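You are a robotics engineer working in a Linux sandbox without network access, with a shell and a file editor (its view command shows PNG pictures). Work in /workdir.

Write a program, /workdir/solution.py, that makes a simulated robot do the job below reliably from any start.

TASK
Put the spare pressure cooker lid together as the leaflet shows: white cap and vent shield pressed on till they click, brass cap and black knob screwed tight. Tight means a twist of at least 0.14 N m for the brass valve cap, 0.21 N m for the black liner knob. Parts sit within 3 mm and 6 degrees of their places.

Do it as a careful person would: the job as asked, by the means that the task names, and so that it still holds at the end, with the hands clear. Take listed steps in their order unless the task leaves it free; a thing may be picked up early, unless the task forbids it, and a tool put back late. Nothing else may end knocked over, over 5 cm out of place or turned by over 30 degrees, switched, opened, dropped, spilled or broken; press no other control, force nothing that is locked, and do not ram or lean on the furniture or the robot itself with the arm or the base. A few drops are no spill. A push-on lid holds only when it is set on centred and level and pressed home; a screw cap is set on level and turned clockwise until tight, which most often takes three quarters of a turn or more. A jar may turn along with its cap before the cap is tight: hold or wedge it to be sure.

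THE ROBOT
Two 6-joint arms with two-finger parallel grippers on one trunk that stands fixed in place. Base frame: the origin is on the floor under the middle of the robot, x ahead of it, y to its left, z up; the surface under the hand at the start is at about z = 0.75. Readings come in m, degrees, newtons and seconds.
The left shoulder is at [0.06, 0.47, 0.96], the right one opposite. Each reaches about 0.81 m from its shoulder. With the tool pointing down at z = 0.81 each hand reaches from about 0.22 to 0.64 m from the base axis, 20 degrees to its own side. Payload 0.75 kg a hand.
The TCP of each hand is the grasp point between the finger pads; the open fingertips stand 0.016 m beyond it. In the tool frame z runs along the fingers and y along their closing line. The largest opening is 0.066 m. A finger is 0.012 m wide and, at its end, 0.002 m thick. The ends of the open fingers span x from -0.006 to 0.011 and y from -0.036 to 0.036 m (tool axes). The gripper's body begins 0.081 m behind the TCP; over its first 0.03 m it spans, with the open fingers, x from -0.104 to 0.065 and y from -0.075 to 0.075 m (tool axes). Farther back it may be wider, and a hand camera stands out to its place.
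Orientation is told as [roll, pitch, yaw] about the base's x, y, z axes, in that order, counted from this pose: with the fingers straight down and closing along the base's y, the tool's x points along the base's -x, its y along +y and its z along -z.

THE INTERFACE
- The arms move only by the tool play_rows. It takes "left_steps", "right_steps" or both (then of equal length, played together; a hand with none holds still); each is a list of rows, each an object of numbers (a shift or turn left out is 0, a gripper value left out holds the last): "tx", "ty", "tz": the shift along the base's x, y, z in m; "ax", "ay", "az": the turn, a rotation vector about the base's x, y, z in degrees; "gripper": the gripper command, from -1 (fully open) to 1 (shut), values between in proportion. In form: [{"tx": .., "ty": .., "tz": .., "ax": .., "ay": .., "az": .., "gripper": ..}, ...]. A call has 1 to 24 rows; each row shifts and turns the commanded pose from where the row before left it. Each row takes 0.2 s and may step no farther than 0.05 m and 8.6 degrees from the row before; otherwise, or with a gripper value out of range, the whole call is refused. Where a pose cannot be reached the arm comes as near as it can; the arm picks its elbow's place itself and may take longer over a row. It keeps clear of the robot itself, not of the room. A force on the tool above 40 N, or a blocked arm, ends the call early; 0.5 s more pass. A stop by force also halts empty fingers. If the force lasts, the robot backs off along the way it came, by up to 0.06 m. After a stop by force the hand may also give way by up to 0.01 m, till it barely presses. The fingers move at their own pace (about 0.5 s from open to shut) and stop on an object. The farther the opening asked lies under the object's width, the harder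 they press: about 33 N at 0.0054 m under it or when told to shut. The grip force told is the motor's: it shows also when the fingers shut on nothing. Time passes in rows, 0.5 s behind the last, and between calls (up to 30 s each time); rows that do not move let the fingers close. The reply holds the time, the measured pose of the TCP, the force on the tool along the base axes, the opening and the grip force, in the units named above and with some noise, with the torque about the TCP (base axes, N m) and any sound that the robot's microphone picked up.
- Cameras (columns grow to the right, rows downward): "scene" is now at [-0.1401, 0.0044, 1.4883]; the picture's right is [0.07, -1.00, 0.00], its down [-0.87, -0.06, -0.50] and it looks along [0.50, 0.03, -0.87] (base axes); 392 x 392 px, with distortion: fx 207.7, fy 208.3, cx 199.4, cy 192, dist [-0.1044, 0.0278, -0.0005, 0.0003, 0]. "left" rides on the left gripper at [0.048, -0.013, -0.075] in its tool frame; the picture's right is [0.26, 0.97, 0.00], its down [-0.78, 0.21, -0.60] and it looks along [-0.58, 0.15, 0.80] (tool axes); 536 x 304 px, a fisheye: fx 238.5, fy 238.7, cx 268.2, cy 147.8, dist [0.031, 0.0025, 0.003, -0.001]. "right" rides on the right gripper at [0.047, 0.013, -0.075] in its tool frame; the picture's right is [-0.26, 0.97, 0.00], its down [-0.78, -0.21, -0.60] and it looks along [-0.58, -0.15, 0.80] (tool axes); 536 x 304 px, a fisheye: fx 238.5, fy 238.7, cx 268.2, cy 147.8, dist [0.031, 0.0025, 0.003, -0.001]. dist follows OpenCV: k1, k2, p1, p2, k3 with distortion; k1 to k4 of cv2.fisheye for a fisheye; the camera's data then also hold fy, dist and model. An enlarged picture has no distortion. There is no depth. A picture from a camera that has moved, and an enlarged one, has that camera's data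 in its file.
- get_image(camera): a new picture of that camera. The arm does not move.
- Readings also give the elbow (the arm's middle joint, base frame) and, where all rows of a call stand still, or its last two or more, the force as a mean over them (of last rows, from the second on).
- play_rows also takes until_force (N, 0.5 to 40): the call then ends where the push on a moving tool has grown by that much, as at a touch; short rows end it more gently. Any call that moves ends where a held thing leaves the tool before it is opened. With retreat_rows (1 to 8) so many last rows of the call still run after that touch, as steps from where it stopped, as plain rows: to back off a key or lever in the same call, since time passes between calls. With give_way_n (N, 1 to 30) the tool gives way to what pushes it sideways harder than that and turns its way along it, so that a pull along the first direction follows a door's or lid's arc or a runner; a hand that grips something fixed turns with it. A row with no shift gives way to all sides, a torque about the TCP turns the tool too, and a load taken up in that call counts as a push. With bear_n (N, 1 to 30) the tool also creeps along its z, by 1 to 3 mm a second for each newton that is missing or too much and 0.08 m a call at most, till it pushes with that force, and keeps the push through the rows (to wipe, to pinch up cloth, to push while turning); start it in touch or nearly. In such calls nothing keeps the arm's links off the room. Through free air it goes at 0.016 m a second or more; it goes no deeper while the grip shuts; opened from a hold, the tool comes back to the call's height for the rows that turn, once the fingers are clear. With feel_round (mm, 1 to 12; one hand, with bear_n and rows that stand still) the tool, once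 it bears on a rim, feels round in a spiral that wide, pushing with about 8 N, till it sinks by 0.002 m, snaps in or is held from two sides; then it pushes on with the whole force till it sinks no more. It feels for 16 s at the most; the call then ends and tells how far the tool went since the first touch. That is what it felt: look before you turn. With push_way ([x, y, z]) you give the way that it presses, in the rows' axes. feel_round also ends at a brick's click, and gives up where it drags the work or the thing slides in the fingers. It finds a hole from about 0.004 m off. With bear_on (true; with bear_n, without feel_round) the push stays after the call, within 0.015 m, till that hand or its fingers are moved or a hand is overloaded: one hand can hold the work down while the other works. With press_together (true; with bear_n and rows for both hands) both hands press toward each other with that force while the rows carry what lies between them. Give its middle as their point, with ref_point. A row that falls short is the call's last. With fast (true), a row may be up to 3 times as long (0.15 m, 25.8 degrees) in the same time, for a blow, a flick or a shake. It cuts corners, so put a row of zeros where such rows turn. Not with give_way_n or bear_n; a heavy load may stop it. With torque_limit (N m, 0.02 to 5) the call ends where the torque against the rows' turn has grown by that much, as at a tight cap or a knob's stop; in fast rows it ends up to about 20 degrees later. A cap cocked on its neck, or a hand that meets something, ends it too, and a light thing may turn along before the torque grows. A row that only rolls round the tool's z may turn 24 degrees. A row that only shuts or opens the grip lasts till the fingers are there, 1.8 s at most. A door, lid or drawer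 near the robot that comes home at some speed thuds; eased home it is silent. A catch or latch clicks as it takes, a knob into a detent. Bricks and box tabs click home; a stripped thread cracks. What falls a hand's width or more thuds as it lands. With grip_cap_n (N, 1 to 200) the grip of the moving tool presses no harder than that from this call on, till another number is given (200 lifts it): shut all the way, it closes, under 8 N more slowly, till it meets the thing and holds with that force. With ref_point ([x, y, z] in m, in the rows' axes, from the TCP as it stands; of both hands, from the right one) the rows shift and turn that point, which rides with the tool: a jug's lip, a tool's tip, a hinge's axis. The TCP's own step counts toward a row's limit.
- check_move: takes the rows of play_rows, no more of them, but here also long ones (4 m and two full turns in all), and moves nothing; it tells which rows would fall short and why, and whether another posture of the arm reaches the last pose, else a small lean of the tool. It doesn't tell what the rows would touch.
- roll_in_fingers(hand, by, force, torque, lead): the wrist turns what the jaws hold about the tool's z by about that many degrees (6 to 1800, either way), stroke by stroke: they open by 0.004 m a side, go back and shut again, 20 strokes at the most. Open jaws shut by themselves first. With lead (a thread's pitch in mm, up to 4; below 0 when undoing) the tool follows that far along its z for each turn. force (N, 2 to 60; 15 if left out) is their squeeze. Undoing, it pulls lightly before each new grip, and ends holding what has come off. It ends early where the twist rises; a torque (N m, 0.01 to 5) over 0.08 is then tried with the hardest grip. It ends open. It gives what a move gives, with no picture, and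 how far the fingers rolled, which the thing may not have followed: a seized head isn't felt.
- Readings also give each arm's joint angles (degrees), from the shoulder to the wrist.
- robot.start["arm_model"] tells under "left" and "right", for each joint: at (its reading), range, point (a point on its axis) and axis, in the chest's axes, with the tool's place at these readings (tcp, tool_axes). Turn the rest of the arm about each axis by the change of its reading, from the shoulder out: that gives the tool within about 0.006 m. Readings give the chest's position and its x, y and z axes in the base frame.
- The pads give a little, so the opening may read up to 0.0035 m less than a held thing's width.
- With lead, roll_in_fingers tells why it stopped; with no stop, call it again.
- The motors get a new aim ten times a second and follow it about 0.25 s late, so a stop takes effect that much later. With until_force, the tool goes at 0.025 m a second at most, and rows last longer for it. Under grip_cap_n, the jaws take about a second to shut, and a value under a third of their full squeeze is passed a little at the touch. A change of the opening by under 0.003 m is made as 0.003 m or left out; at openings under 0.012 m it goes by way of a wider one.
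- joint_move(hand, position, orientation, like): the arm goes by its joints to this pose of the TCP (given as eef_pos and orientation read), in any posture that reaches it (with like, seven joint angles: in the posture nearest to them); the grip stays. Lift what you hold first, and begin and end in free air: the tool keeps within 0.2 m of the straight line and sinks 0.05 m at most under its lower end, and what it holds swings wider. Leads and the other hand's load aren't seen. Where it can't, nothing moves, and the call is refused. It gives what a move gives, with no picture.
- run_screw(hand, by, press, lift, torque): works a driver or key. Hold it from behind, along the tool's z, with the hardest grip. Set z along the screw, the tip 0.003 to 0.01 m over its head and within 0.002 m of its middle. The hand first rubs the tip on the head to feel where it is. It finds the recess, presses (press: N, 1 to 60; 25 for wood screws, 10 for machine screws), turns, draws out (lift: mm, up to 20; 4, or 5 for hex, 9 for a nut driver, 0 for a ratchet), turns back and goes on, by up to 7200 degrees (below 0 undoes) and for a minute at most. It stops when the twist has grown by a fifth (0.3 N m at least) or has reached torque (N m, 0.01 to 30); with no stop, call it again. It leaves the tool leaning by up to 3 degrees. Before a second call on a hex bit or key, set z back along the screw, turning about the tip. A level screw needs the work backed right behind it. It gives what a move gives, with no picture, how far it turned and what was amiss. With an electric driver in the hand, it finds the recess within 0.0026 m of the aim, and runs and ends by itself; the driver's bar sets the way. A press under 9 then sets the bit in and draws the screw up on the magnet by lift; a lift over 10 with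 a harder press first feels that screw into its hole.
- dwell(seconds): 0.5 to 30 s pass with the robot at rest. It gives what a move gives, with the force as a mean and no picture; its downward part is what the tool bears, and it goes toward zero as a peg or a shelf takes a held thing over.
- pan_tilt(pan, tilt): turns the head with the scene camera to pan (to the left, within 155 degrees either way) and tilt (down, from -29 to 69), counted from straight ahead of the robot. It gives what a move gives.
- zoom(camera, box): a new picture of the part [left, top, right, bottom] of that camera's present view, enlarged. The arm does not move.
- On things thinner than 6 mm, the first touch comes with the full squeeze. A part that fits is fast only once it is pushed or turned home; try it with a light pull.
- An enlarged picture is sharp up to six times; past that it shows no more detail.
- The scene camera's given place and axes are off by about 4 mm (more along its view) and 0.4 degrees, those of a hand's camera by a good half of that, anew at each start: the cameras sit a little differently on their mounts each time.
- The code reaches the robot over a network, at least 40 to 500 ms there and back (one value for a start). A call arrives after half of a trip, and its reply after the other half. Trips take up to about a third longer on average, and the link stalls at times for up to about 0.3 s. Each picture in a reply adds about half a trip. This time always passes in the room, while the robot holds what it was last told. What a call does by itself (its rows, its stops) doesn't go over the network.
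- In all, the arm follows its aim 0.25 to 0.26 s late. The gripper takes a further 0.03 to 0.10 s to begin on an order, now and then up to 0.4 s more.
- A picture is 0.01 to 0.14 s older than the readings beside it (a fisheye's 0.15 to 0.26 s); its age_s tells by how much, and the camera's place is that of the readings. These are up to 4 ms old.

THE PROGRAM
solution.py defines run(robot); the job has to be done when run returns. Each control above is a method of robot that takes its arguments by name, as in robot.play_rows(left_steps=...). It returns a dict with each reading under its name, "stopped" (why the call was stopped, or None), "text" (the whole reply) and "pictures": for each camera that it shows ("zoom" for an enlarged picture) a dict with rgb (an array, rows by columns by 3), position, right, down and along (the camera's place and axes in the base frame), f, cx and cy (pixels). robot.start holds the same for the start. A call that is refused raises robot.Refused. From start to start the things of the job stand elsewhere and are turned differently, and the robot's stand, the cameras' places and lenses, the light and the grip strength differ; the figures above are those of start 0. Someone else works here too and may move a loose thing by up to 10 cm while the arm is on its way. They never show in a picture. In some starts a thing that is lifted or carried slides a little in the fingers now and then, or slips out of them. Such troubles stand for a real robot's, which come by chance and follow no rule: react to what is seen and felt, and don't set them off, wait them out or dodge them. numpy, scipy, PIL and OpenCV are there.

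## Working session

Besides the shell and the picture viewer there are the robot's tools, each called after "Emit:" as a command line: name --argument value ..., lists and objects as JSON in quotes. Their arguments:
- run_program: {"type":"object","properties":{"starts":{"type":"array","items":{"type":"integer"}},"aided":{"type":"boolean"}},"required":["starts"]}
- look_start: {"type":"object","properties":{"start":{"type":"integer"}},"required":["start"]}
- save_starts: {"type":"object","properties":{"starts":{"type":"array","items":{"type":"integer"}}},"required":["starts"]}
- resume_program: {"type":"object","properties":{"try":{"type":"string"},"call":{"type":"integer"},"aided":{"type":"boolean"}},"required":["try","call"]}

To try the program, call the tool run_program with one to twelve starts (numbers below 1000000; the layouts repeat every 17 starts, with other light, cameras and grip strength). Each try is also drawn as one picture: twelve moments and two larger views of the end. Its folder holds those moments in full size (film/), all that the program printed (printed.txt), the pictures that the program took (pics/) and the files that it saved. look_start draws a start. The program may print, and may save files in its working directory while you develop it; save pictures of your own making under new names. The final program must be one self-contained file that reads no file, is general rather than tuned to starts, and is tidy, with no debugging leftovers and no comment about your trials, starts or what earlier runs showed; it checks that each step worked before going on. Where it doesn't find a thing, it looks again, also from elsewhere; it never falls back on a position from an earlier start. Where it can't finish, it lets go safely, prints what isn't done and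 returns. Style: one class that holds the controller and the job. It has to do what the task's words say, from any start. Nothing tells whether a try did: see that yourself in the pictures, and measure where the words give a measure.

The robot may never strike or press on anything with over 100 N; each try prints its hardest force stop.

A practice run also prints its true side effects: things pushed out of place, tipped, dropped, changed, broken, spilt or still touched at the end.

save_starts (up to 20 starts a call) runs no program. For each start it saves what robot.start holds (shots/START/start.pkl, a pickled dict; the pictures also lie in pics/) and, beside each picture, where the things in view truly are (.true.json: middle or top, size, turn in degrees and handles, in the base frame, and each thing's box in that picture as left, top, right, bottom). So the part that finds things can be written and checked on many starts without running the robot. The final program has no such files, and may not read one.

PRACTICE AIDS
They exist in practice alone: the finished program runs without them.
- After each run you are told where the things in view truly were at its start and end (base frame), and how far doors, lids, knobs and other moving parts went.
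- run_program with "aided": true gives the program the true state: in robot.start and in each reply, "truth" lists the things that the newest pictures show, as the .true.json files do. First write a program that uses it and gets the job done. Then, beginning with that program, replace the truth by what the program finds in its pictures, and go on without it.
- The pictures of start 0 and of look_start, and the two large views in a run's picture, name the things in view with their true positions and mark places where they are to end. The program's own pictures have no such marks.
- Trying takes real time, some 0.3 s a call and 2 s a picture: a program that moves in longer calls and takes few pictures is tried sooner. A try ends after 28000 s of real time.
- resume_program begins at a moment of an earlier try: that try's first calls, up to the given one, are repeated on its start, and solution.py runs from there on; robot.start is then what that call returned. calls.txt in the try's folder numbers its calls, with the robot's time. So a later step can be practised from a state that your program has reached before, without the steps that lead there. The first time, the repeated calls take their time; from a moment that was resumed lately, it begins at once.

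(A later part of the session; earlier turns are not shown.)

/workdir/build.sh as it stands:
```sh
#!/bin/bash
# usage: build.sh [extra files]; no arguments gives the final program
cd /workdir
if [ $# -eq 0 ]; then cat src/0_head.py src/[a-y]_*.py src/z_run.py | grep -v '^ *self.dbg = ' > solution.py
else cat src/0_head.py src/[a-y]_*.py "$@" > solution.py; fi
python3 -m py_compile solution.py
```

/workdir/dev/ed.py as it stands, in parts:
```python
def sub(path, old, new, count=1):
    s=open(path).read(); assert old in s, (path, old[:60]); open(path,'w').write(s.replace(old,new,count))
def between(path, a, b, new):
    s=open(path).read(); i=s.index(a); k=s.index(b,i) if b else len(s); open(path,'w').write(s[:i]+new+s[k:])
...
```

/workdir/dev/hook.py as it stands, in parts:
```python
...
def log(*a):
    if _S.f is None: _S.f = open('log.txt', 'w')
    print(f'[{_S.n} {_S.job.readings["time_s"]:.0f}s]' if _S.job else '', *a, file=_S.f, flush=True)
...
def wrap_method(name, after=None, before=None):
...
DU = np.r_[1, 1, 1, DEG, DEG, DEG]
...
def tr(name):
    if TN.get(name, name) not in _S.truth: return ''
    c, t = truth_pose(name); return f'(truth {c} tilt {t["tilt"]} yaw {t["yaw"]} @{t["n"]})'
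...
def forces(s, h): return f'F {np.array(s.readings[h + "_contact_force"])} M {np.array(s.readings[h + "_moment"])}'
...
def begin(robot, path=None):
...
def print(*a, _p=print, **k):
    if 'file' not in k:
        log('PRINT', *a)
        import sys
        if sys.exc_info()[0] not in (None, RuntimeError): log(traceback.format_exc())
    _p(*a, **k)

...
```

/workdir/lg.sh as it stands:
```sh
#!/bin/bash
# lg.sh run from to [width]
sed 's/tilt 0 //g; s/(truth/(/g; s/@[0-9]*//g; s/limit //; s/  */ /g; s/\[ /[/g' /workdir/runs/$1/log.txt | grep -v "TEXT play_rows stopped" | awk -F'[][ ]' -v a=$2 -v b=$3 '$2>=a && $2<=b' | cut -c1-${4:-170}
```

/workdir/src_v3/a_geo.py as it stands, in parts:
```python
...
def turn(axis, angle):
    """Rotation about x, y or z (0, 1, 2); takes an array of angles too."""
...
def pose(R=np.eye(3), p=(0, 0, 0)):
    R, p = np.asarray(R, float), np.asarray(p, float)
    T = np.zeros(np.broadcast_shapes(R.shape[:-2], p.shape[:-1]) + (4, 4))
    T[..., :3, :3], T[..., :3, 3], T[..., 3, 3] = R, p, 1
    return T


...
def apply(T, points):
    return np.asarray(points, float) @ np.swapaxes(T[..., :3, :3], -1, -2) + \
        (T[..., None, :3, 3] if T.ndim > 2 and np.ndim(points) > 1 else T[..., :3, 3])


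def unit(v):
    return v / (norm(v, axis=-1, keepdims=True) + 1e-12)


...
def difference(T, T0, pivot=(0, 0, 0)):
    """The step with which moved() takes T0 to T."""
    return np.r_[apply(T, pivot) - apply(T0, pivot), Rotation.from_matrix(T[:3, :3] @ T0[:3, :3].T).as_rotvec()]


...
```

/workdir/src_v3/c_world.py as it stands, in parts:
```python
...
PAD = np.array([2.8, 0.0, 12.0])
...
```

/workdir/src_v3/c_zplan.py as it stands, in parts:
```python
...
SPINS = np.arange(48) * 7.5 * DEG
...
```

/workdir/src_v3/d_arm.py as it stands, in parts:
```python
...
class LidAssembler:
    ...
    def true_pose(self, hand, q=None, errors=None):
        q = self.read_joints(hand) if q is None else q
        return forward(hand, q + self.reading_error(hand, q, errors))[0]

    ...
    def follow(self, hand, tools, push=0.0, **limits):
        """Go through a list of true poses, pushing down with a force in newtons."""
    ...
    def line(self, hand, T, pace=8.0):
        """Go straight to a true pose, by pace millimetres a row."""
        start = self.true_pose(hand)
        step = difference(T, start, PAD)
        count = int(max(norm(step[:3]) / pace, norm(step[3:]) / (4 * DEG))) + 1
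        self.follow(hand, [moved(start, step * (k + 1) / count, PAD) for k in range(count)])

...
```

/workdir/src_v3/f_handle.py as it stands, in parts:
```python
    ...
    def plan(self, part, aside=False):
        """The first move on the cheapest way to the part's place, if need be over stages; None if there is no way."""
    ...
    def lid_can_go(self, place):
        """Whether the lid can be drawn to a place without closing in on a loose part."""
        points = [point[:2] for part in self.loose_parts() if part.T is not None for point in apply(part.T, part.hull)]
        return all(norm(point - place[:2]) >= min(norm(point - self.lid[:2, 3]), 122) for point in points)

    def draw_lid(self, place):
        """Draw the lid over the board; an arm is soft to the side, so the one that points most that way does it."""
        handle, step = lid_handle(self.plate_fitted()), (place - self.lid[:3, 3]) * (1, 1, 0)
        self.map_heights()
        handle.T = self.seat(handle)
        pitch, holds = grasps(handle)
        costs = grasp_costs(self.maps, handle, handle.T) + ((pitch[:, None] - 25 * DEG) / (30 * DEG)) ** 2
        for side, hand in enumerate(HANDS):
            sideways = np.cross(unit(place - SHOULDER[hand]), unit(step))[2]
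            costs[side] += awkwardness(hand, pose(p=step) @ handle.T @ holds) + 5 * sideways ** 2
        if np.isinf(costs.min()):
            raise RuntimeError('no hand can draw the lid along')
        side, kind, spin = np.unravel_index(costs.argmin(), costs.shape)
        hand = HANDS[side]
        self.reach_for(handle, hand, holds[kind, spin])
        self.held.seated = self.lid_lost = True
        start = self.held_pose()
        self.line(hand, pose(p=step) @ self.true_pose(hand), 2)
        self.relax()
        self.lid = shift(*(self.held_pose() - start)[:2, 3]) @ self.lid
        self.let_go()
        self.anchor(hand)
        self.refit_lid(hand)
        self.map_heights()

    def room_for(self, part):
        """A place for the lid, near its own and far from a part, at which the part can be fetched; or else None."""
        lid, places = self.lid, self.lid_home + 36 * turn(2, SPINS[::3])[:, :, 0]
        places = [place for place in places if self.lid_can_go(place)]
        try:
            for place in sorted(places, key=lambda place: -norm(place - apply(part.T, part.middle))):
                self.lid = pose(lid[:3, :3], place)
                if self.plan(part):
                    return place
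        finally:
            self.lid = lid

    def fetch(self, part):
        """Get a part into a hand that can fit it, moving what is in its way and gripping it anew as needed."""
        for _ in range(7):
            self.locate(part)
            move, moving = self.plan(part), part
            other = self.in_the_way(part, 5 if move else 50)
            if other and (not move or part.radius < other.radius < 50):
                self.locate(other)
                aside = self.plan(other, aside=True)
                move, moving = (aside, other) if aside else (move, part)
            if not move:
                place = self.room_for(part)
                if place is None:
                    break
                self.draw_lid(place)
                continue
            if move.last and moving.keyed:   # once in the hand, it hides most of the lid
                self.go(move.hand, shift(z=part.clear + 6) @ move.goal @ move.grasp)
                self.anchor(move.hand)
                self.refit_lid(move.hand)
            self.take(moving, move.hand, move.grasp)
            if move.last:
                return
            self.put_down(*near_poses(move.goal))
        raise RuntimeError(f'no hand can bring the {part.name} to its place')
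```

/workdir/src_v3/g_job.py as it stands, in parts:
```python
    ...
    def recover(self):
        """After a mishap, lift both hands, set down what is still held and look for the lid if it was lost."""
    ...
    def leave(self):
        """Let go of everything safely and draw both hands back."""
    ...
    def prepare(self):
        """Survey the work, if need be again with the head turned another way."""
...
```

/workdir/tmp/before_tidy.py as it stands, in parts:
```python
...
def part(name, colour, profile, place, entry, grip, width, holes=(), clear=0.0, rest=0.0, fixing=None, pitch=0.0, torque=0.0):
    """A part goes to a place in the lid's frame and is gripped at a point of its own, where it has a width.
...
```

```bash
cd /workdir; ./lg.sh 056_start2011 60 400 220 | grep -v "settle\| lower" | head -120
```

```text
[61 393s] board [561. -70.9 761.9] lean 0.0 az -42 yaw 0.1
[61 393s] inspect brass cap True [422.8 -313. 777.3] lean 0.5 ( [426. -312. 776.] yaw -112.0 )
[63 398s] board [561. -70.9 761.9] lean 0.0 az -42 yaw 0.1
[63 398s] inspect black knob True [331.7 -202.8 760.7] lean 0.6 ( [335. -202. 760.] yaw 153.0 )
[66 407s] board [560. -70.9 761.9] lean 0.0 az -42 yaw 0.1
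[66 407s] inspect vent shield True [390.7 -185.6 775.8] lean 0.3 ( [394. -185. 774.] yaw 161.0 )
[71 421s] inspect white cap False ( [413. 113. 769.] yaw -38.0 )
[73 425s] inspect white cap False ( [413. 113. 769.] yaw -38.0 )
[75 430s] board [561. -70.9 761.9] lean 0.0 az -42 yaw 0.1
[75 430s] inspect white cap True [409.9 111.8 768.2] lean 0.6 ( [413. 113. 769.] yaw -38.0 )
[77 436s] board [560. -70.9 761.9] lean 0.0 az -42 yaw 0.1
[77 436s] inspect plunger True [361.4 -81.7 762.5] lean 0.1 ( [365. -82. 763.] yaw -84.0 )
[79 442s] board [560. -70.9 761.9] lean 0.0 az -42 yaw 0.1
[79 442s] inspect red float True [439.4 10.5 765.1] lean 89.9 ( [442. 11. 768.] tilt 90 yaw -34.0 )
[83 453s] SURVEYED real 239
[90 474s] board [559.1 -70.8 761.9] lean 0.0 az -42 yaw 0.1
[90 474s] inspect red float True [442.1 8.5 764.4] lean 92.9 ( [442. 11. 768.] tilt 90 yaw -34.0 )
[90 474s] PLAN none red float
[90 474s] PLAN red float left stage pitch 95 q pick [-51. 59. 49. 0. 65. 71.] put [-54. 38. 93. -4. 46. 39.] [330. 102. 756.2] lean 90.0 az -90 yaw -180.0
[90 474s] DRAW from [0. 0. 0.] to [25.5 -25.5 0. ] ( [538. -70. 797.] yaw -90.0 )
[90 474s] DRAW [534.4 -71.4 796. ] lean 0.0 az 0 yaw -0.6 -> [559.8 -96.8 796. ]
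[91 479s] fingers 23.9 -> 23.9 F 0.0
[97 495s] lidfit 0.75 [-0.03 0.38 -0.2 0.14 -0.37 -0.07]
[99 497s] lidfit 0.76 [0.14 -0.27 0.06 -0.02 0.05 0.05]
[102 502s] fingers 0.0 -> 7.0 F 32.8
[103 507s] drag left [22.1 -25.6 0. -0.2 -0.3 -2.7] F [-8.7 -0.4 4.6] M [-0.22 0.31 -0.01] ( [541. -70. 797.] yaw -91.0 )
[105 510s] fingers 23.9 -> 24.1 F 0.0
[105 510s] released
[108 514s] lidfit 0.75 [-0.45 0.12 0.04 0.01 0.05 -1.06]
[108 514s] DRAWN [559.8 -96.8 796. ] [537.3 -70.6 795.9] lean 0.3 az -154 yaw -1.7 ( [541. -70. 797.] yaw -91.0 )
[108 514s] DRAWN to [3. 0.7 -0.1] ( [541. -70. 797.] yaw -91.0 )
[113 529s] board [559.1 -70.8 761.9] lean 0.0 az -42 yaw 0.1
[113 529s] inspect red float True [441.5 7.2 763.8] lean 90.8 ( [442. 11. 768.] tilt 90 yaw -34.0 )
[113 529s] PLAN none red float
[113 529s] PLAN red float left stage pitch 95 q pick [-51. 58. 50. -2. 63. 75.] put [-54. 38. 93. -4. 46. 39.] [330. 102. 756.2] lean 90.0 az -90 yaw -180.0
[113 529s] DRAW from [3. 0.7 -0.1] to [25.5 -25.5 0. ] ( [541. -70. 797.] yaw -91.0 )
[113 529s] DRAW [537.3 -70.6 795.9] lean 0.3 az -154 yaw -1.7 -> [559.8 -96.8 796. ]
[114 533s] fingers 23.9 -> 24.1 F 0.1
[120 549s] lidfit 0.75 [0.01 -0.04 -0.21 -0.05 -0.04 -0.04]
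[122 552s] lidfit 0.76 [0.02 0.09 0.23 0.04 -0.03 0.01]
[126 559s] fingers 0.0 -> 7.0 F 33.1
[127 564s] drag left [13.9 -17.9 0.2 -0.2 -0.2 -2. ] F [-9.7 -2.5 2.7] M [-0.16 0.14 0. ] ( [549. -78. 797.] yaw -93.0 )
[129 566s] fingers 13.5 -> 13.1 F 0.1
[129 566s] released
[132 570s] lidfit 0.77 [-0.41 -0.44 -0.22 0.01 -0.03 -2.01]
[132 570s] DRAWN [559.8 -96.8 796. ] [545.6 -79. 795.7] lean 0.4 az -161 yaw -3.7 ( [549. -78. 797.] yaw -93.0 )
[132 570s] DRAWN to [11.2 -7.6 -0.3] ( [549. -78. 797.] yaw -93.0 )
[134 574s] board [559.1 -70.8 761.9] lean 0.0 az -42 yaw 0.1
[134 574s] inspect red float True [439.2 9.9 766.2] lean 89.5 ( [442. 11. 768.] tilt 90 yaw -34.0 )
[134 574s] PLAN none red float
[134 574s] PLAN red float right stage pitch -70 q pick [51. 51. 66. 2. 43. -5.] put [58. 41. 88. 26. 44. -79.] [264. 10.4 756.2] lean 90.0 az -60 yaw -150.0
[134 574s] DRAW from [11.2 -7.6 -0.3] to [25.5 -25.5 0. ] ( [549. -78. 797.] yaw -93.0 )
[134 574s] DRAW [545.6 -79. 795.7] lean 0.4 az -161 yaw -3.7 -> [559.8 -96.8 796. ]
[135 579s] fingers 23.9 -> 24.1 F 0.1
[138 584s] lidfit 0.74 [0.03 -0.02 -0.02 -0.01 0.13 0.07]
[140 587s] lidfit 0.76 [-0.22 0.07 0.07 0.05 0.01 -0.01]
[146 597s] fingers 0.0 -> 7.0 F 33.2
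[147 601s] drag left [2.7 0.5 -0.2 0.1 -0.5 0.1] F [3.7 2.5 -0.7] M [-0.12 0.23 -0.01] ( [561. -96. 798.] yaw -94.0 )
[149 604s] fingers 13.5 -> 13.1 F 0.0
[149 604s] released
[152 607s] lidfit 0.76 [0.58 0.07 0.1 0.01 -0.06 -0.4 ]
[152 607s] DRAWN [559.8 -96.8 796. ] [557. -97.6 795.9] lean 0.3 az -149 yaw -4.0 ( [561. -97. 797.] yaw -93.0 )
[152 607s] DRAWN to [22.6 -26.2 -0.1] ( [561. -97. 797.] yaw -93.0 )
[154 612s] board [559.1 -70.8 761.9] lean 0.0 az -42 yaw 0.1
[154 612s] inspect red float True [439.6 10.6 765.7] lean 89.9 ( [442. 11. 768.] tilt 90 yaw -34.0 )
[154 612s] PLAN red float left stage pitch 90 q pick [-52. 58. 50. 2. 65. 72.] put [-63. 48. 72. -9. 60. 2.] [264. 10.4 756.2] lean 90.0 az -60 yaw -150.0
[155 615s] fingers 28.4 -> 28.1 F 0.1
[161 632s] loose 0.69 [-1.4 -1.84 -0.48 0.13 -0.09 -0.07]
[163 635s] loose 0.61 [-0.35 -1.31 -1.13 -0.04 0.03 -0.13]
[173 651s] PRINT red float: the fingers do not get round the red float
[173 651s] RECOVER
[179 662s] board [559.1 -70.8 761.9] lean 0.0 az -42 yaw 0.1
[179 662s] inspect red float True [439.1 9.5 767.9] lean 90.7 ( [442. 11. 768.] tilt 90 yaw -34.0 )
[179 662s] PLAN red float left stage pitch -95 q pick [-50. 57. 53. -2. 62. -105.] put [-56. 40. 89. 6. 54. 60.] [324. 79.6 756.2] lean 90.0 az 60 yaw -30.0
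[180 664s] fingers 24.4 -> 23.9 F 0.1
[184 672s] loose 0.71 [-0.11 1.84 -1.22 -0.73 0.51 -0.85]
[186 674s] loose 0.69 [-0.39 -0.35 0.16 0.02 -0.01 -0.07]
[197 691s] fingers 0.0 -> 11.0 F 32.8
[199 693s] held 0.74 [0.23 0.31 -0.33 -0.18 -0.06 -0.19]
[204 708s] held 0.75 [0.01 0.02 -0.1 -0.01 0.04 -0.02]
[210 718s] fingers 28.4 -> 27.5 F 0.0
[210 718s] released ( [334. 91. 756.] tilt 90 yaw 150.0 )
[213 724s] board [559.1 -70.8 761.9] lean 0.0 az -42 yaw 0.1
[213 724s] inspect red float True [330.5 88.6 754.9] lean 90.3 ( [334. 91. 756.] tilt 90 yaw 150.0 )
[213 724s] PLAN red float left stage pitch 55 q pick [-38. 39. 100. -51. 48. -60.] put [-50. 40. 108. -99. 43. 141.] [270. 0. 750.] lean 0.0 az -110 yaw -105.0
[214 727s] fingers 28.4 -> 28.1 F 0.0
[219 740s] loose 0.79 [0.18 1.86 -0.3 0.39 -0.23 -0.02]
[221 743s] loose 0.78 [-0.3 -0.05 0.47 0.12 -0.07 -0.03]
[233 761s] fingers 0.0 -> 11.0 F 33.1
[235 763s] held 0.77 [0.63 0.31 -0.57 -0.63 -0.33 0.49]
[239 774s] held 0.72 [-0.64 -0. 1.18 0.42 -0.65 -0.57]
[243 781s] fingers 28.4 -> 28.1 F 0.1
[243 781s] released ( [276. 1. 762.] yaw -27.0 )
[247 792s] board [559.1 -70.8 761.9] lean 0.0 az -42 yaw 0.1
[247 792s] inspect red float True [274.7 0.5 763.1] lean 0.5 ( [276. 1. 762.] yaw -27.0 )
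[247 792s] PLAN red float right last pitch 25 q pick [57. 40. 89. 32. 44. -85.] put [32. 45. 69. 1. 41. -3.] [583.7 -145.6 799.2] lean 0.3 az -149 yaw -86.5
[248 794s] fingers 28.4 -> 28.1 F 0.1
[254 813s] loose 0.82 [-2.67 0.79 -1.61 0.23 0.53 -0.03]
[256 816s] loose 0.80 [0.06 0.23 0.14 -0.09 -0.03 0. ]
[260 822s] fingers 0.0 -> 11.0 F 33.3
[262 825s] held 0.81 [-0.48 -0.19 0.19 0.16 -0.41 -0.09]
[266 833s] held 0.77 [0.07 0.02 -0.09 0.07 0.16 -0.03]
[267 833s] lidfit 0.68 [0.31 -0.05 0.44 0.05 0.16 0.06]
[269 836s] held 0.75 [0.03 0.03 -0.05 0.01 0.13 -0.01]
[270 836s] lidfit 0.64 [-0.17 0.06 -0.11 0.13 -0.05 0.04]
[280 851s] held 0.79 [-0.01 -0.01 0.01 -0.04 -0.12 0.02]
[281 851s] lidfit 0.65 [-0.05 0.18 0.36 -0.13 0.04 -0.04]
[293 869s] held 0.78 [0. 0. -0.01 0. 0.01 -0. ]
[294 869s] lidfit 0.65 [-0.15 -0.2 0.03 0.07 -0.01 -0.01]
[305 886s] fingers 28.4 -> 28.1 F 0.0
[305 886s] released ( [587. -145. 811.] yaw -113.0 )
[307 889s] lidfit 0.67 [0.01 -0.21 -0.25 -0.05 -0.01 -0.08]
[307 889s] SITS red float -0.7 score 0.75 col 1.00 [0.3 0.1 -0.7 -0.3 0.8 0. ] ( [587. -145. 811.] yaw -113.0 ) ( [560. -97. 797.] yaw -94.0 )
[307 889s] FITTED red float real 555
[307 889s] RECOVER
```

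```bash
cd /workdir; tail -n +118 dev/hook.py; grep -n "drag" dev/hook.py; ./lg.sh 056_start2011 90 175 260; sed -n 1,400p runs/056_start2011/calls.txt | awk '$1>=200 && $1<=260 {printf "%s:%s:%s ", $1,$2,$4}' | fold -w 200
```

```text
wrap_method('sweep', lambda s, r, *a: log('SWEPT', r), lambda s, p, st: log('SWEEP', p.name))
wrap_method('open_fingers', lambda s, r: log(' released', *[tr(p.name) for p in s.parts if p is _S.part]) if not _S.part.turned else 0, lambda s: setattr(_S, 'part', s.held.part))

def _pc(s, r, poses):
    if len(poses) <= 48 and not np.isfinite(r[0] if len(poses) == 28 else r.min()):
        h = s.held; tools = poses @ h.grasp; g = h.grasp
        log('INFEASIBLE', h.part.name, len(poses), 'best', r.min().round(2), 'awk', awkwardness(h.hand, tools)[[0]], awkwardness(h.hand, tools).min(), 'q', (joints(h.hand, tools[0]) / DEG).round(),
            'tips', headroom(s.maps[1], tools, fingertips(h.part.width + 5.6))[0].round(1), 'body', headroom(s.maps[9], tools, behind_fingertips(h.part.width + 5.6))[0].round(1),
            'off plan', (difference(g, h.planned, PAD) / DU).round(1)); save(s, '')
wrap_method('placing_costs', _pc)

wrap_method('draw_lid', lambda s, r, place: log('DRAWN', place.round(1), desc(s.lid), tr('spare cooker lid')), lambda s, place: log('DRAW', desc(s.lid), '->', place.round(1)))
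def _line(s, r, h, T, *a, **k):
    if s.held and s.held.part.name == 'lid': log('  drag left', (difference(T, s.true_pose(h), PAD) / DU).round(1), forces(s, h), tr('spare cooker lid'))
wrap_method('line', _line)
131:    if s.held and s.held.part.name == 'lid': log('  drag left', (difference(T, s.true_pose(h), PAD) / DU).round(1), forces(s, h), tr('spare cooker lid'))
[90 474s] board [559.1 -70.8 761.9] lean 0.0 az -42 yaw 0.1
[90 474s] inspect red float True [442.1 8.5 764.4] lean 92.9 ( [442. 11. 768.] tilt 90 yaw -34.0 )
[90 474s] PLAN none red float
[90 474s] PLAN red float left stage pitch 95 q pick [-51. 59. 49. 0. 65. 71.] put [-54. 38. 93. -4. 46. 39.] [330. 102. 756.2] lean 90.0 az -90 yaw -180.0
[90 474s] DRAW from [0. 0. 0.] to [25.5 -25.5 0. ] ( [538. -70. 797.] yaw -90.0 )
[90 474s] DRAW [534.4 -71.4 796. ] lean 0.0 az 0 yaw -0.6 -> [559.8 -96.8 796. ]
[91 479s] fingers 23.9 -> 23.9 F 0.0
[97 495s] lidfit 0.75 [-0.03 0.38 -0.2 0.14 -0.37 -0.07]
[99 497s] lidfit 0.76 [0.14 -0.27 0.06 -0.02 0.05 0.05]
[100 499s] settle 1x 0.8 [0.1 0.7 -0.7 0. -0.2 0.2] 
[101 501s] settle 0x 0.6 [-0.6 0. 0. -0.1 -0. 0.2] 
[102 502s] fingers 0.0 -> 7.0 F 32.8
[103 507s] drag left [22.1 -25.6 0. -0.2 -0.3 -2.7] F [-8.7 -0.4 4.6] M [-0.22 0.31 -0.01] ( [541. -70. 797.] yaw -91.0 )
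[104 509s] lower to 0.0 push 0 -> 0.0 [-0. 0.3 0. 0. 0. 0.2] F [-4. -2.6 3.9] M [-0.27 0.06 -0.02]
[105 510s] fingers 23.9 -> 24.1 F 0.0
[105 510s] released
[108 514s] lidfit 0.75 [-0.45 0.12 0.04 0.01 0.05 -1.06]
[108 514s] DRAWN [559.8 -96.8 796. ] [537.3 -70.6 795.9] lean 0.3 az -154 yaw -1.7 ( [541. -70. 797.] yaw -91.0 )
[108 514s] DRAWN to [3. 0.7 -0.1] ( [541. -70. 797.] yaw -91.0 )
[113 529s] board [559.1 -70.8 761.9] lean 0.0 az -42 yaw 0.1
[113 529s] inspect red float True [441.5 7.2 763.8] lean 90.8 ( [442. 11. 768.] tilt 90 yaw -34.0 )
[113 529s] PLAN none red float
[113 529s] PLAN red float left stage pitch 95 q pick [-51. 58. 50. -2. 63. 75.] put [-54. 38. 93. -4. 46. 39.] [330. 102. 756.2] lean 90.0 az -90 yaw -180.0
[113 529s] DRAW from [3. 0.7 -0.1] to [25.5 -25.5 0. ] ( [541. -70. 797.] yaw -91.0 )
[113 529s] DRAW [537.3 -70.6 795.9] lean 0.3 az -154 yaw -1.7 -> [559.8 -96.8 796. ]
[114 533s] fingers 23.9 -> 24.1 F 0.1
[120 549s] lidfit 0.75 [0.01 -0.04 -0.21 -0.05 -0.04 -0.04]
[122 552s] lidfit 0.76 [0.02 0.09 0.23 0.04 -0.03 0.01]
[123 554s] settle 1x 1.5 [1.4 0. -0.5 -0. -0.1 0.2] 
[125 558s] settle 1x 0.3 [0.2 -0. 0.5 -0.1 -0.3 0.4] 
[126 559s] fingers 0.0 -> 7.0 F 33.1
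[127 564s] drag left [13.9 -17.9 0.2 -0.2 -0.2 -2. ] F [-9.7 -2.5 2.7] M [-0.16 0.14 0. ] ( [549. -78. 797.] yaw -93.0 )
[128 565s] lower to 0.0 push 0 -> -0.0 [0.1 0.2 -0. 0. 0. 0.1] F [-10.9 -7.4 1.4] M [0.19 -0.19 0.01]
[129 566s] fingers 13.5 -> 13.1 F 0.1
[129 566s] released
[132 570s] lidfit 0.77 [-0.41 -0.44 -0.22 0.01 -0.03 -2.01]
[132 570s] DRAWN [559.8 -96.8 796. ] [545.6 -79. 795.7] lean 0.4 az -161 yaw -3.7 ( [549. -78. 797.] yaw -93.0 )
[132 570s] DRAWN to [11.2 -7.6 -0.3] ( [549. -78. 797.] yaw -93.0 )
[134 574s] board [559.1 -70.8 761.9] lean 0.0 az -42 yaw 0.1
[134 574s] inspect red float True [439.2 9.9 766.2] lean 89.5 ( [442. 11. 768.] tilt 90 yaw -34.0 )
[134 574s] PLAN none red float
[134 574s] PLAN red float right stage pitch -70 q pick [51. 51. 66. 2. 43. -5.] put [58. 41. 88. 26. 44. -79.] [264. 10.4 756.2] lean 90.0 az -60 yaw -150.0
[134 574s] DRAW from [11.2 -7.6 -0.3] to [25.5 -25.5 0. ] ( [549. -78. 797.] yaw -93.0 )
[134 574s] DRAW [545.6 -79. 795.7] lean 0.4 az -161 yaw -3.7 -> [559.8 -96.8 796. ]
[135 579s] fingers 23.9 -> 24.1 F 0.1
[138 584s] lidfit 0.74 [0.03 -0.02 -0.02 -0.01 0.13 0.07]
[140 587s] lidfit 0.76 [-0.22 0.07 0.07 0.05 0.01 -0.01]
[141 589s] settle 1x 1.2 [-0.8 -0. -1.6 -0.3 0.2 0.1] 
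[145 596s] settle 3x 0.3 [0. -0.3 -0. -0.1 0.4 -0.2] 
[146 597s] fingers 0.0 -> 7.0 F 33.2
[147 601s] drag left [2.7 0.5 -0.2 0.1 -0.5 0.1] F [3.7 2.5 -0.7] M [-0.12 0.23 -0.01] ( [561. -96. 798.] yaw -94.0 )
[148 602s] lower to 0.0 push 0 -> 0.0 [-0.5 -0.4 0. -0.1 0.2 -0.4] F [5.5 3.8 0.2] M [-0.03 -0.01 -0.07]
[149 604s] fingers 13.5 -> 13.1 F 0.0
[149 604s] released
[152 607s] lidfit 0.76 [0.58 0.07 0.1 0.01 -0.06 -0.4 ]
[152 607s] DRAWN [559.8 -96.8 796. ] [557. -97.6 795.9] lean 0.3 az -149 yaw -4.0 ( [561. -97. 797.] yaw -93.0 )
[152 607s] DRAWN to [22.6 -26.2 -0.1] ( [561. -97. 797.] yaw -93.0 )
[154 612s] board [559.1 -70.8 761.9] lean 0.0 az -42 yaw 0.1
[154 612s] inspect red float True [439.6 10.6 765.7] lean 89.9 ( [442. 11. 768.] tilt 90 yaw -34.0 )
[154 612s] PLAN red float left stage pitch 90 q pick [-52. 58. 50. 2. 65. 72.] put [-63. 48. 72. -9. 60. 2.] [264. 10.4 756.2] lean 90.0 az -60 yaw -150.0
[155 615s] fingers 28.4 -> 28.1 F 0.1
[161 632s] loose 0.69 [-1.4 -1.84 -0.48 0.13 -0.09 -0.07]
[163 635s] loose 0.61 [-0.35 -1.31 -1.13 -0.04 0.03 -0.13]
[164 636s] settle 1x 0.7 [-0.1 0.6 0.5 -0.2 -0. 0.3] 
[173 651s] settle 8x 3.5 [-0.9 1.9 -4.7 0.4 0.2 0.1] F [3.3 -4.9 15.9] M [0.5 0.4 -0.07]
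[173 651s] PRINT red float: the fingers do not get round the red float
[173 651s] RECOVER
200:493.8:play_rows 201:494.8:joint_move 202:495.0:zoom 203:497.4:play_rows 204:497.6:zoom 205:499.3:play_rows 206:501.4:play_rows 207:502.5:play_rows 208:507.4:play_rows 209:509.0:play_rows 210:510.1
:play_rows 211:512.6:play_rows 212:513.6:joint_move 213:513.8:zoom 214:519.7:play_rows 215:521.2:play_rows 216:526.8:play_rows 217:529.1:play_rows 218:529.3:zoom 219:533.3:play_rows 220:538.9:play_row
s 221:541.2:play_rows 222:546.7:play_rows 223:548.2:play_rows 224:549.2:joint_move 225:549.4:zoom 226:551.8:play_rows 227:552.0:zoom 228:553.8:play_rows 229:556.0:play_rows 230:557.5:play_rows 231:558
.6:play_rows 232:563.5:play_rows 233:565.0:play_rows 234:566.1:play_rows 235:568.7:play_rows 236:569.6:joint_move 237:569.8:zoom 238:574.5:play_rows 239:574.7:zoom 240:578.8:play_rows 241:583.4:play_r
ows 242:584.4:joint_move 243:584.6:zoom 244:587.1:play_rows 245:587.4:zoom 246:589.1:play_rows 247:591.3:play_rows 248:592.8:play_rows 249:594.3:play_rows 250:595.8:play_rows 251:596.9:play_rows 252:6
00.7:play_rows 253:602.2:play_rows 254:603.6:play_rows 255:606.1:play_rows 256:607.1:joint_move 257:607.2:zoom 258:611.6:play_rows 259:611.8:zoom 260:614.7:play_rows 
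```

```bash
cd /workdir; cp -r src src_v3b 2>/dev/null; diff -r src src_v3 && echo same; cat dev/ed.py; grep -n "^def joints" -A28 src/a_geo.py; grep -n "def lid_handle" -B1 -A14 src/*.py
```

```text
same
def sub(path, old, new, count=1):
    s=open(path).read(); assert old in s, (path, old[:60]); open(path,'w').write(s.replace(old,new,count))
def between(path, a, b, new):
    s=open(path).read(); i=s.index(a); k=s.index(b,i) if b else len(s); open(path,'w').write(s[:i]+new+s[k:])
A='src/a_geo.py'; B='src/b_vis.py'; C='src/c_world.py'; P='src/c_zplan.py'; D='src/d_arm.py'; E='src/e_find.py'; F='src/f_handle.py'; G='src/g_job.py'; H='dev/hook.py'
95:def joints(hand, T):
96-    """Joint angles (elbow up, wrist bent down) for tool poses; a pose too far off gives a stretched arm."""
97-    wrist = T[..., :3, 3] - WRIST_TO_TCP * T[..., :3, 2] - SHOULDER[hand]
98-    upper, span = norm(UPPER_ARM), norm(wrist, axis=-1)
99-    rise = np.arcsin(wrist[..., 2] / span)
100-    at_shoulder = np.arccos(np.clip((upper ** 2 + span ** 2 - FOREARM ** 2) / (2 * upper * span), -1, 1))
101-    at_wrist = np.arccos(np.clip((FOREARM ** 2 + span ** 2 - upper ** 2) / (2 * FOREARM * span), -1, 1))
102-    waist = np.arctan2(wrist[..., 1], wrist[..., 0])
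103-    shoulder = np.arctan2(UPPER_ARM[2], UPPER_ARM[0]) - rise - at_shoulder
104-    fore = turn(2, waist) @ turn(1, at_wrist - rise)
105-    M = np.swapaxes(fore, -1, -2) @ T[..., :3, :3] @ FINGERS_DOWN @ turn(1, np.pi / 2)
106-    return np.stack([waist, shoulder, np.pi / 2 - shoulder + at_wrist - rise, np.arctan2(M[..., 1, 0], -M[..., 2, 0]),
107-                     np.arccos(np.clip(M[..., 0, 0], -1, 1)), np.arctan2(M[..., 0, 1], M[..., 0, 2])], -1)
src/c_world.py-127-
src/c_world.py:128:def lid_handle(plate_fitted):
src/c_world.py-129-    """The lid's stud, or the plate's hub once that sits on it, as a part by which the lid can be drawn along."""
src/c_world.py-130-    radius = 13.1 if plate_fitted else 3.95
src/c_world.py-131-    return new_part('lid', 'grey', [(0, 0, 0), (radius, 0, 0), (radius, 15, 0), (0, 15, 0)],
src/c_world.py-132-                    place=(0, 0, 13), entry=0, grip=(0, 0, 12), width=2 * radius)
src/c_world.py-133-
src/c_world.py-134-
src/c_world.py-135-def board_edges():
src/c_world.py-136-    """Points and tangents along the board's top, and along the foot of its near side."""
src/c_world.py-137-    share = np.linspace(0.03, 0.97, 50)[:, None]
src/c_world.py-138-    lines = list(zip(BOARD_CORNERS, np.roll(BOARD_CORNERS, -1, 0) - BOARD_CORNERS))
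src/c_world.py-139-    lines.append((lines[1][0] + (TABLE - BOARD_TOP) * UP, lines[1][1]))
src/c_world.py-140-    return along_lines(lines, share)
src/c_world.py-141-
src/c_world.py-142-
```

```bash
cd /workdir; rm -rf src_v3b; python3 - <<'E'
import sys; sys.path.append('dev')
from ed import *
sub(F,'''    def draw_lid(self, place):
''','''    def drag(self, hand, step):
        """Pull what the hand grips by a step; the arm gives before that slides, so it is led on by what it lacks."""
        lead = self.true_pose(hand)
        goal = lead[:3, 3] + step
        for most in (np.inf, 20, 20, 20):
            short = (goal - self.true_pose(hand)[:3, 3]) * (1, 1, 0)
            if norm(short) < 2.5:
                break
            path = pose(p=np.arange(2, min(norm(short), most) + 1, 2)[:, None] * unit(short)) @ lead
            self.follow(hand, path)
            lead = path[-1]

    def draw_lid(self, place):
''')
sub(F,"        self.line(hand, pose(p=step) @ self.true_pose(hand), 2)\n","        self.drag(hand, step)\n")
between(F,"    def room_for(self, part):","    def fetch(self, part):",'''    def room_for(self, part):
        """A new place for the lid, near its own and far from a part, at which the part can be fetched; or None."""
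        lid, middle = self.lid, apply(part.T, part.middle)
        rings = [self.lid_home + radius * turn(2, SPINS[::3])[:, :, 0] for radius in (36, 43)]
        places = [place for ring in rings for place in sorted(ring, key=lambda place: -norm(place - middle))]
        try:
            for place in places:
                self.lid = lid
                if norm(place - lid[:3, 3]) > 4 and self.lid_can_go(place):
                    self.lid = pose(lid[:3, :3], place)
                    if self.plan(part):
                        return place
        finally:
            self.lid = lid

''')
sub(H,"wrap_method('line', _line)","wrap_method('follow', lambda s, r, h, tools, *a, **k: log('  lead', h, (difference(tools[-1], s.true_pose(h), PAD) / DU).round(1), forces(s, h), tr('spare cooker lid')) if s.held and s.held.part.name == 'lid' else 0)")
E
cat > exp/draws2.py <<'E'
def run(robot):
    j = begin(robot)
    j.prepare()
    random = np.random.default_rng(int(1e4 * robot.start['left_eef_pos'][0]))
    for k in range(12):
        for a in random.uniform(0, 2 * np.pi, 8):
            place = j.lid_home + (40 * np.array([np.cos(a), np.sin(a), 0]) if k % 2 == 0 else 0)
            if j.lid_can_go(place):
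                try: j.draw_lid(place)
                except RuntimeError as e: print('draw', e); j.recover()
                log('MISS', (j.lid[:3, 3] - place).round(1))
                break
    j.leave()
E
./build.sh dev/hook.py exp/draws2.py
```

```text
(no output)
```

Emit:
run_program --starts '[2011,2012,2013,2014]' --aided true

```text
start 2011: the program ran to its end; ended at 617 s after 315 calls; force stops 0; side effects: none; picture: runs/057_start2011/film.png
truly, at the start (base frame, m): red float middle [0.405, -0.042, 0.774], turned -33.0 degrees; safety valve plunger middle [0.365, -0.082, 0.763], turned -84.0 degrees; blue sealing ring middle [0.588, 0.21, 0.772], turned -90.0 degrees; aluminum liner plate middle [0.619, -0.306, 0.771], turned -74.0 degrees; white float cap middle [0.413, 0.113, 0.769], turned -38.0 degrees; brass valve cap middle [0.426, -0.312, 0.776], turned -112.0 degrees; vent shield middle [0.394, -0.185, 0.774], turned 161.0 degrees; black liner knob middle [0.335, -0.202, 0.76], turned 153.0 degrees; spare cooker lid middle [0.538, -0.07, 0.797], turned -90.0 degrees; green prep board middle [0.563, -0.07, 0.762], turned -90.0 degrees
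truly, at the end (base frame, m): safety valve plunger middle [0.365, -0.082, 0.763], turned -84.0 degrees; blue sealing ring middle [0.588, 0.21, 0.772], turned -90.0 degrees; aluminum liner plate middle [0.619, -0.306, 0.771], turned -74.0 degrees; white float cap middle [0.413, 0.113, 0.769], turned -38.0 degrees; brass valve cap middle [0.426, -0.312, 0.776], turned -112.0 degrees; vent shield middle [0.394, -0.185, 0.774], turned 161.0 degrees; black liner knob middle [0.335, -0.202, 0.76], turned 153.0 degrees; tray divider middle [0.373, 0.691, 0.788], turned -90.0 degrees; tray divider middle [0.338, 0.691, 0.788], turned -90.0 degrees; linen tray middle [0.583, 0.691, 0.775], turned -90.0 degrees

start 2012: the program ran to its end; ended at 602 s after 319 calls; force stops 0; side effects: none; picture: runs/057_start2012/film.png
truly, at the start (base frame, m): red float middle [0.402, 0.234, 0.774], turned 127.0 degrees; safety valve plunger middle [0.5, -0.309, 0.775], turned 164.0 degrees; blue sealing ring middle [0.587, 0.192, 0.772], turned 91.0 degrees; aluminum liner plate middle [0.601, -0.456, 0.771], turned 33.0 degrees; white float cap middle [0.394, -0.069, 0.769], turned -85.0 degrees; brass valve cap middle [0.345, -0.295, 0.764], turned 18.0 degrees; vent shield middle [0.338, -0.092, 0.762], turned 48.0 degrees; black liner knob middle [0.496, -0.213, 0.772], turned 171.0 degrees; spare cooker lid middle [0.538, -0.07, 0.797], turned -90.0 degrees; green prep board middle [0.563, -0.07, 0.762], turned -90.0 degrees
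truly, at the end (base frame, m): red float middle [0.402, 0.234, 0.774], turned 127.0 degrees; safety valve plunger middle [0.5, -0.309, 0.775], turned 164.0 degrees; blue sealing ring middle [0.587, 0.192, 0.772], turned 91.0 degrees; aluminum liner plate middle [0.601, -0.456, 0.771], turned 33.0 degrees; white float cap middle [0.394, -0.069, 0.769], turned -85.0 degrees; brass valve cap middle [0.345, -0.295, 0.764], turned 18.0 degrees; vent shield middle [0.338, -0.092, 0.762], turned 48.0 degrees; black liner knob middle [0.496, -0.213, 0.772], turned 171.0 degrees; tray divider middle [0.373, 0.691, 0.788], turned -90.0 degrees; tray divider middle [0.338, 0.691, 0.788], turned -90.0 degrees; linen tray middle [0.583, 0.691, 0.775], turned -90.0 degrees

start 2013: the program ran to its end; ended at 557 s after 319 calls; force stops 0; side effects: none; picture: runs/057_start2013/film.png
truly, at the start (base frame, m): red float middle [0.479, 0.032, 0.774], turned -16.0 degrees; safety valve plunger middle [0.515, -0.011, 0.775], turned 35.0 degrees; blue sealing ring middle [0.611, 0.181, 0.772], turned 12.0 degrees; aluminum liner plate middle [0.628, -0.392, 0.771], turned -90.0 degrees; white float cap middle [0.345, -0.117, 0.76], turned -115.0 degrees; brass valve cap middle [0.4, -0.506, 0.776], turned 86.0 degrees; vent shield middle [0.353, -0.229, 0.762], turned -165.0 degrees; black liner knob middle [0.406, -0.366, 0.772], turned 168.0 degrees; spare cooker lid middle [0.538, -0.17, 0.797], turned -90.0 degrees; green prep board middle [0.563, -0.17, 0.762], turned -90.0 degrees
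truly, at the end (base frame, m): red float middle [0.479, 0.032, 0.774], turned -16.0 degrees; safety valve plunger middle [0.515, -0.011, 0.775], turned 35.0 degrees; blue sealing ring middle [0.611, 0.181, 0.772], turned 12.0 degrees; aluminum liner plate middle [0.628, -0.392, 0.771], turned -90.0 degrees; white float cap middle [0.345, -0.117, 0.76], turned -115.0 degrees; brass valve cap middle [0.4, -0.506, 0.776], turned 86.0 degrees; vent shield middle [0.353, -0.229, 0.762], turned -165.0 degrees; black liner knob middle [0.406, -0.366, 0.772], turned 168.0 degrees; tray divider middle [0.373, 0.591, 0.788], turned -90.0 degrees; tray divider middle [0.338, 0.591, 0.788], turned -90.0 degrees; linen tray middle [0.583, 0.591, 0.775], turned -90.0 degrees

start 2014: the program ran to its end; ended at 575 s after 306 calls; force stops 0; side effects: none; picture: runs/057_start2014/film.png
truly, at the start (base frame, m): red float middle [0.337, 0.018, 0.762], turned -12.0 degrees; safety valve plunger middle [0.359, -0.123, 0.763], turned 50.0 degrees; blue sealing ring middle [0.598, 0.185, 0.772], turned 165.0 degrees; aluminum liner plate middle [0.61, -0.441, 0.771], turned 142.0 degrees; white float cap middle [0.396, -0.119, 0.769], turned -134.0 degrees; brass valve cap middle [0.371, -0.3, 0.763], turned 86.0 degrees; vent shield middle [0.43, -0.23, 0.774], turned -128.0 degrees; black liner knob middle [0.367, -0.411, 0.76], turned 7.0 degrees; spare cooker lid middle [0.538, -0.07, 0.797], turned -90.0 degrees; green prep board middle [0.563, -0.07, 0.762], turned -90.0 degrees
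truly, at the end (base frame, m): red float middle [0.337, 0.018, 0.762], turned -12.0 degrees; safety valve plunger middle [0.359, -0.123, 0.763], turned 50.0 degrees; blue sealing ring middle [0.598, 0.185, 0.772], turned 165.0 degrees; aluminum liner plate middle [0.61, -0.441, 0.771], turned 141.0 degrees; white float cap middle [0.396, -0.119, 0.769], turned -134.0 degrees; brass valve cap middle [0.371, -0.3, 0.763], turned 86.0 degrees; vent shield middle [0.43, -0.23, 0.774], turned -128.0 degrees; black liner knob middle [0.367, -0.411, 0.76], turned 7.0 degrees; tray divider middle [0.373, 0.691, 0.788], turned -90.0 degrees; tray divider middle [0.338, 0.691, 0.788], turned -90.0 degrees; linen tray middle [0.583, 0.691, 0.775], turned -90.0 degrees
```

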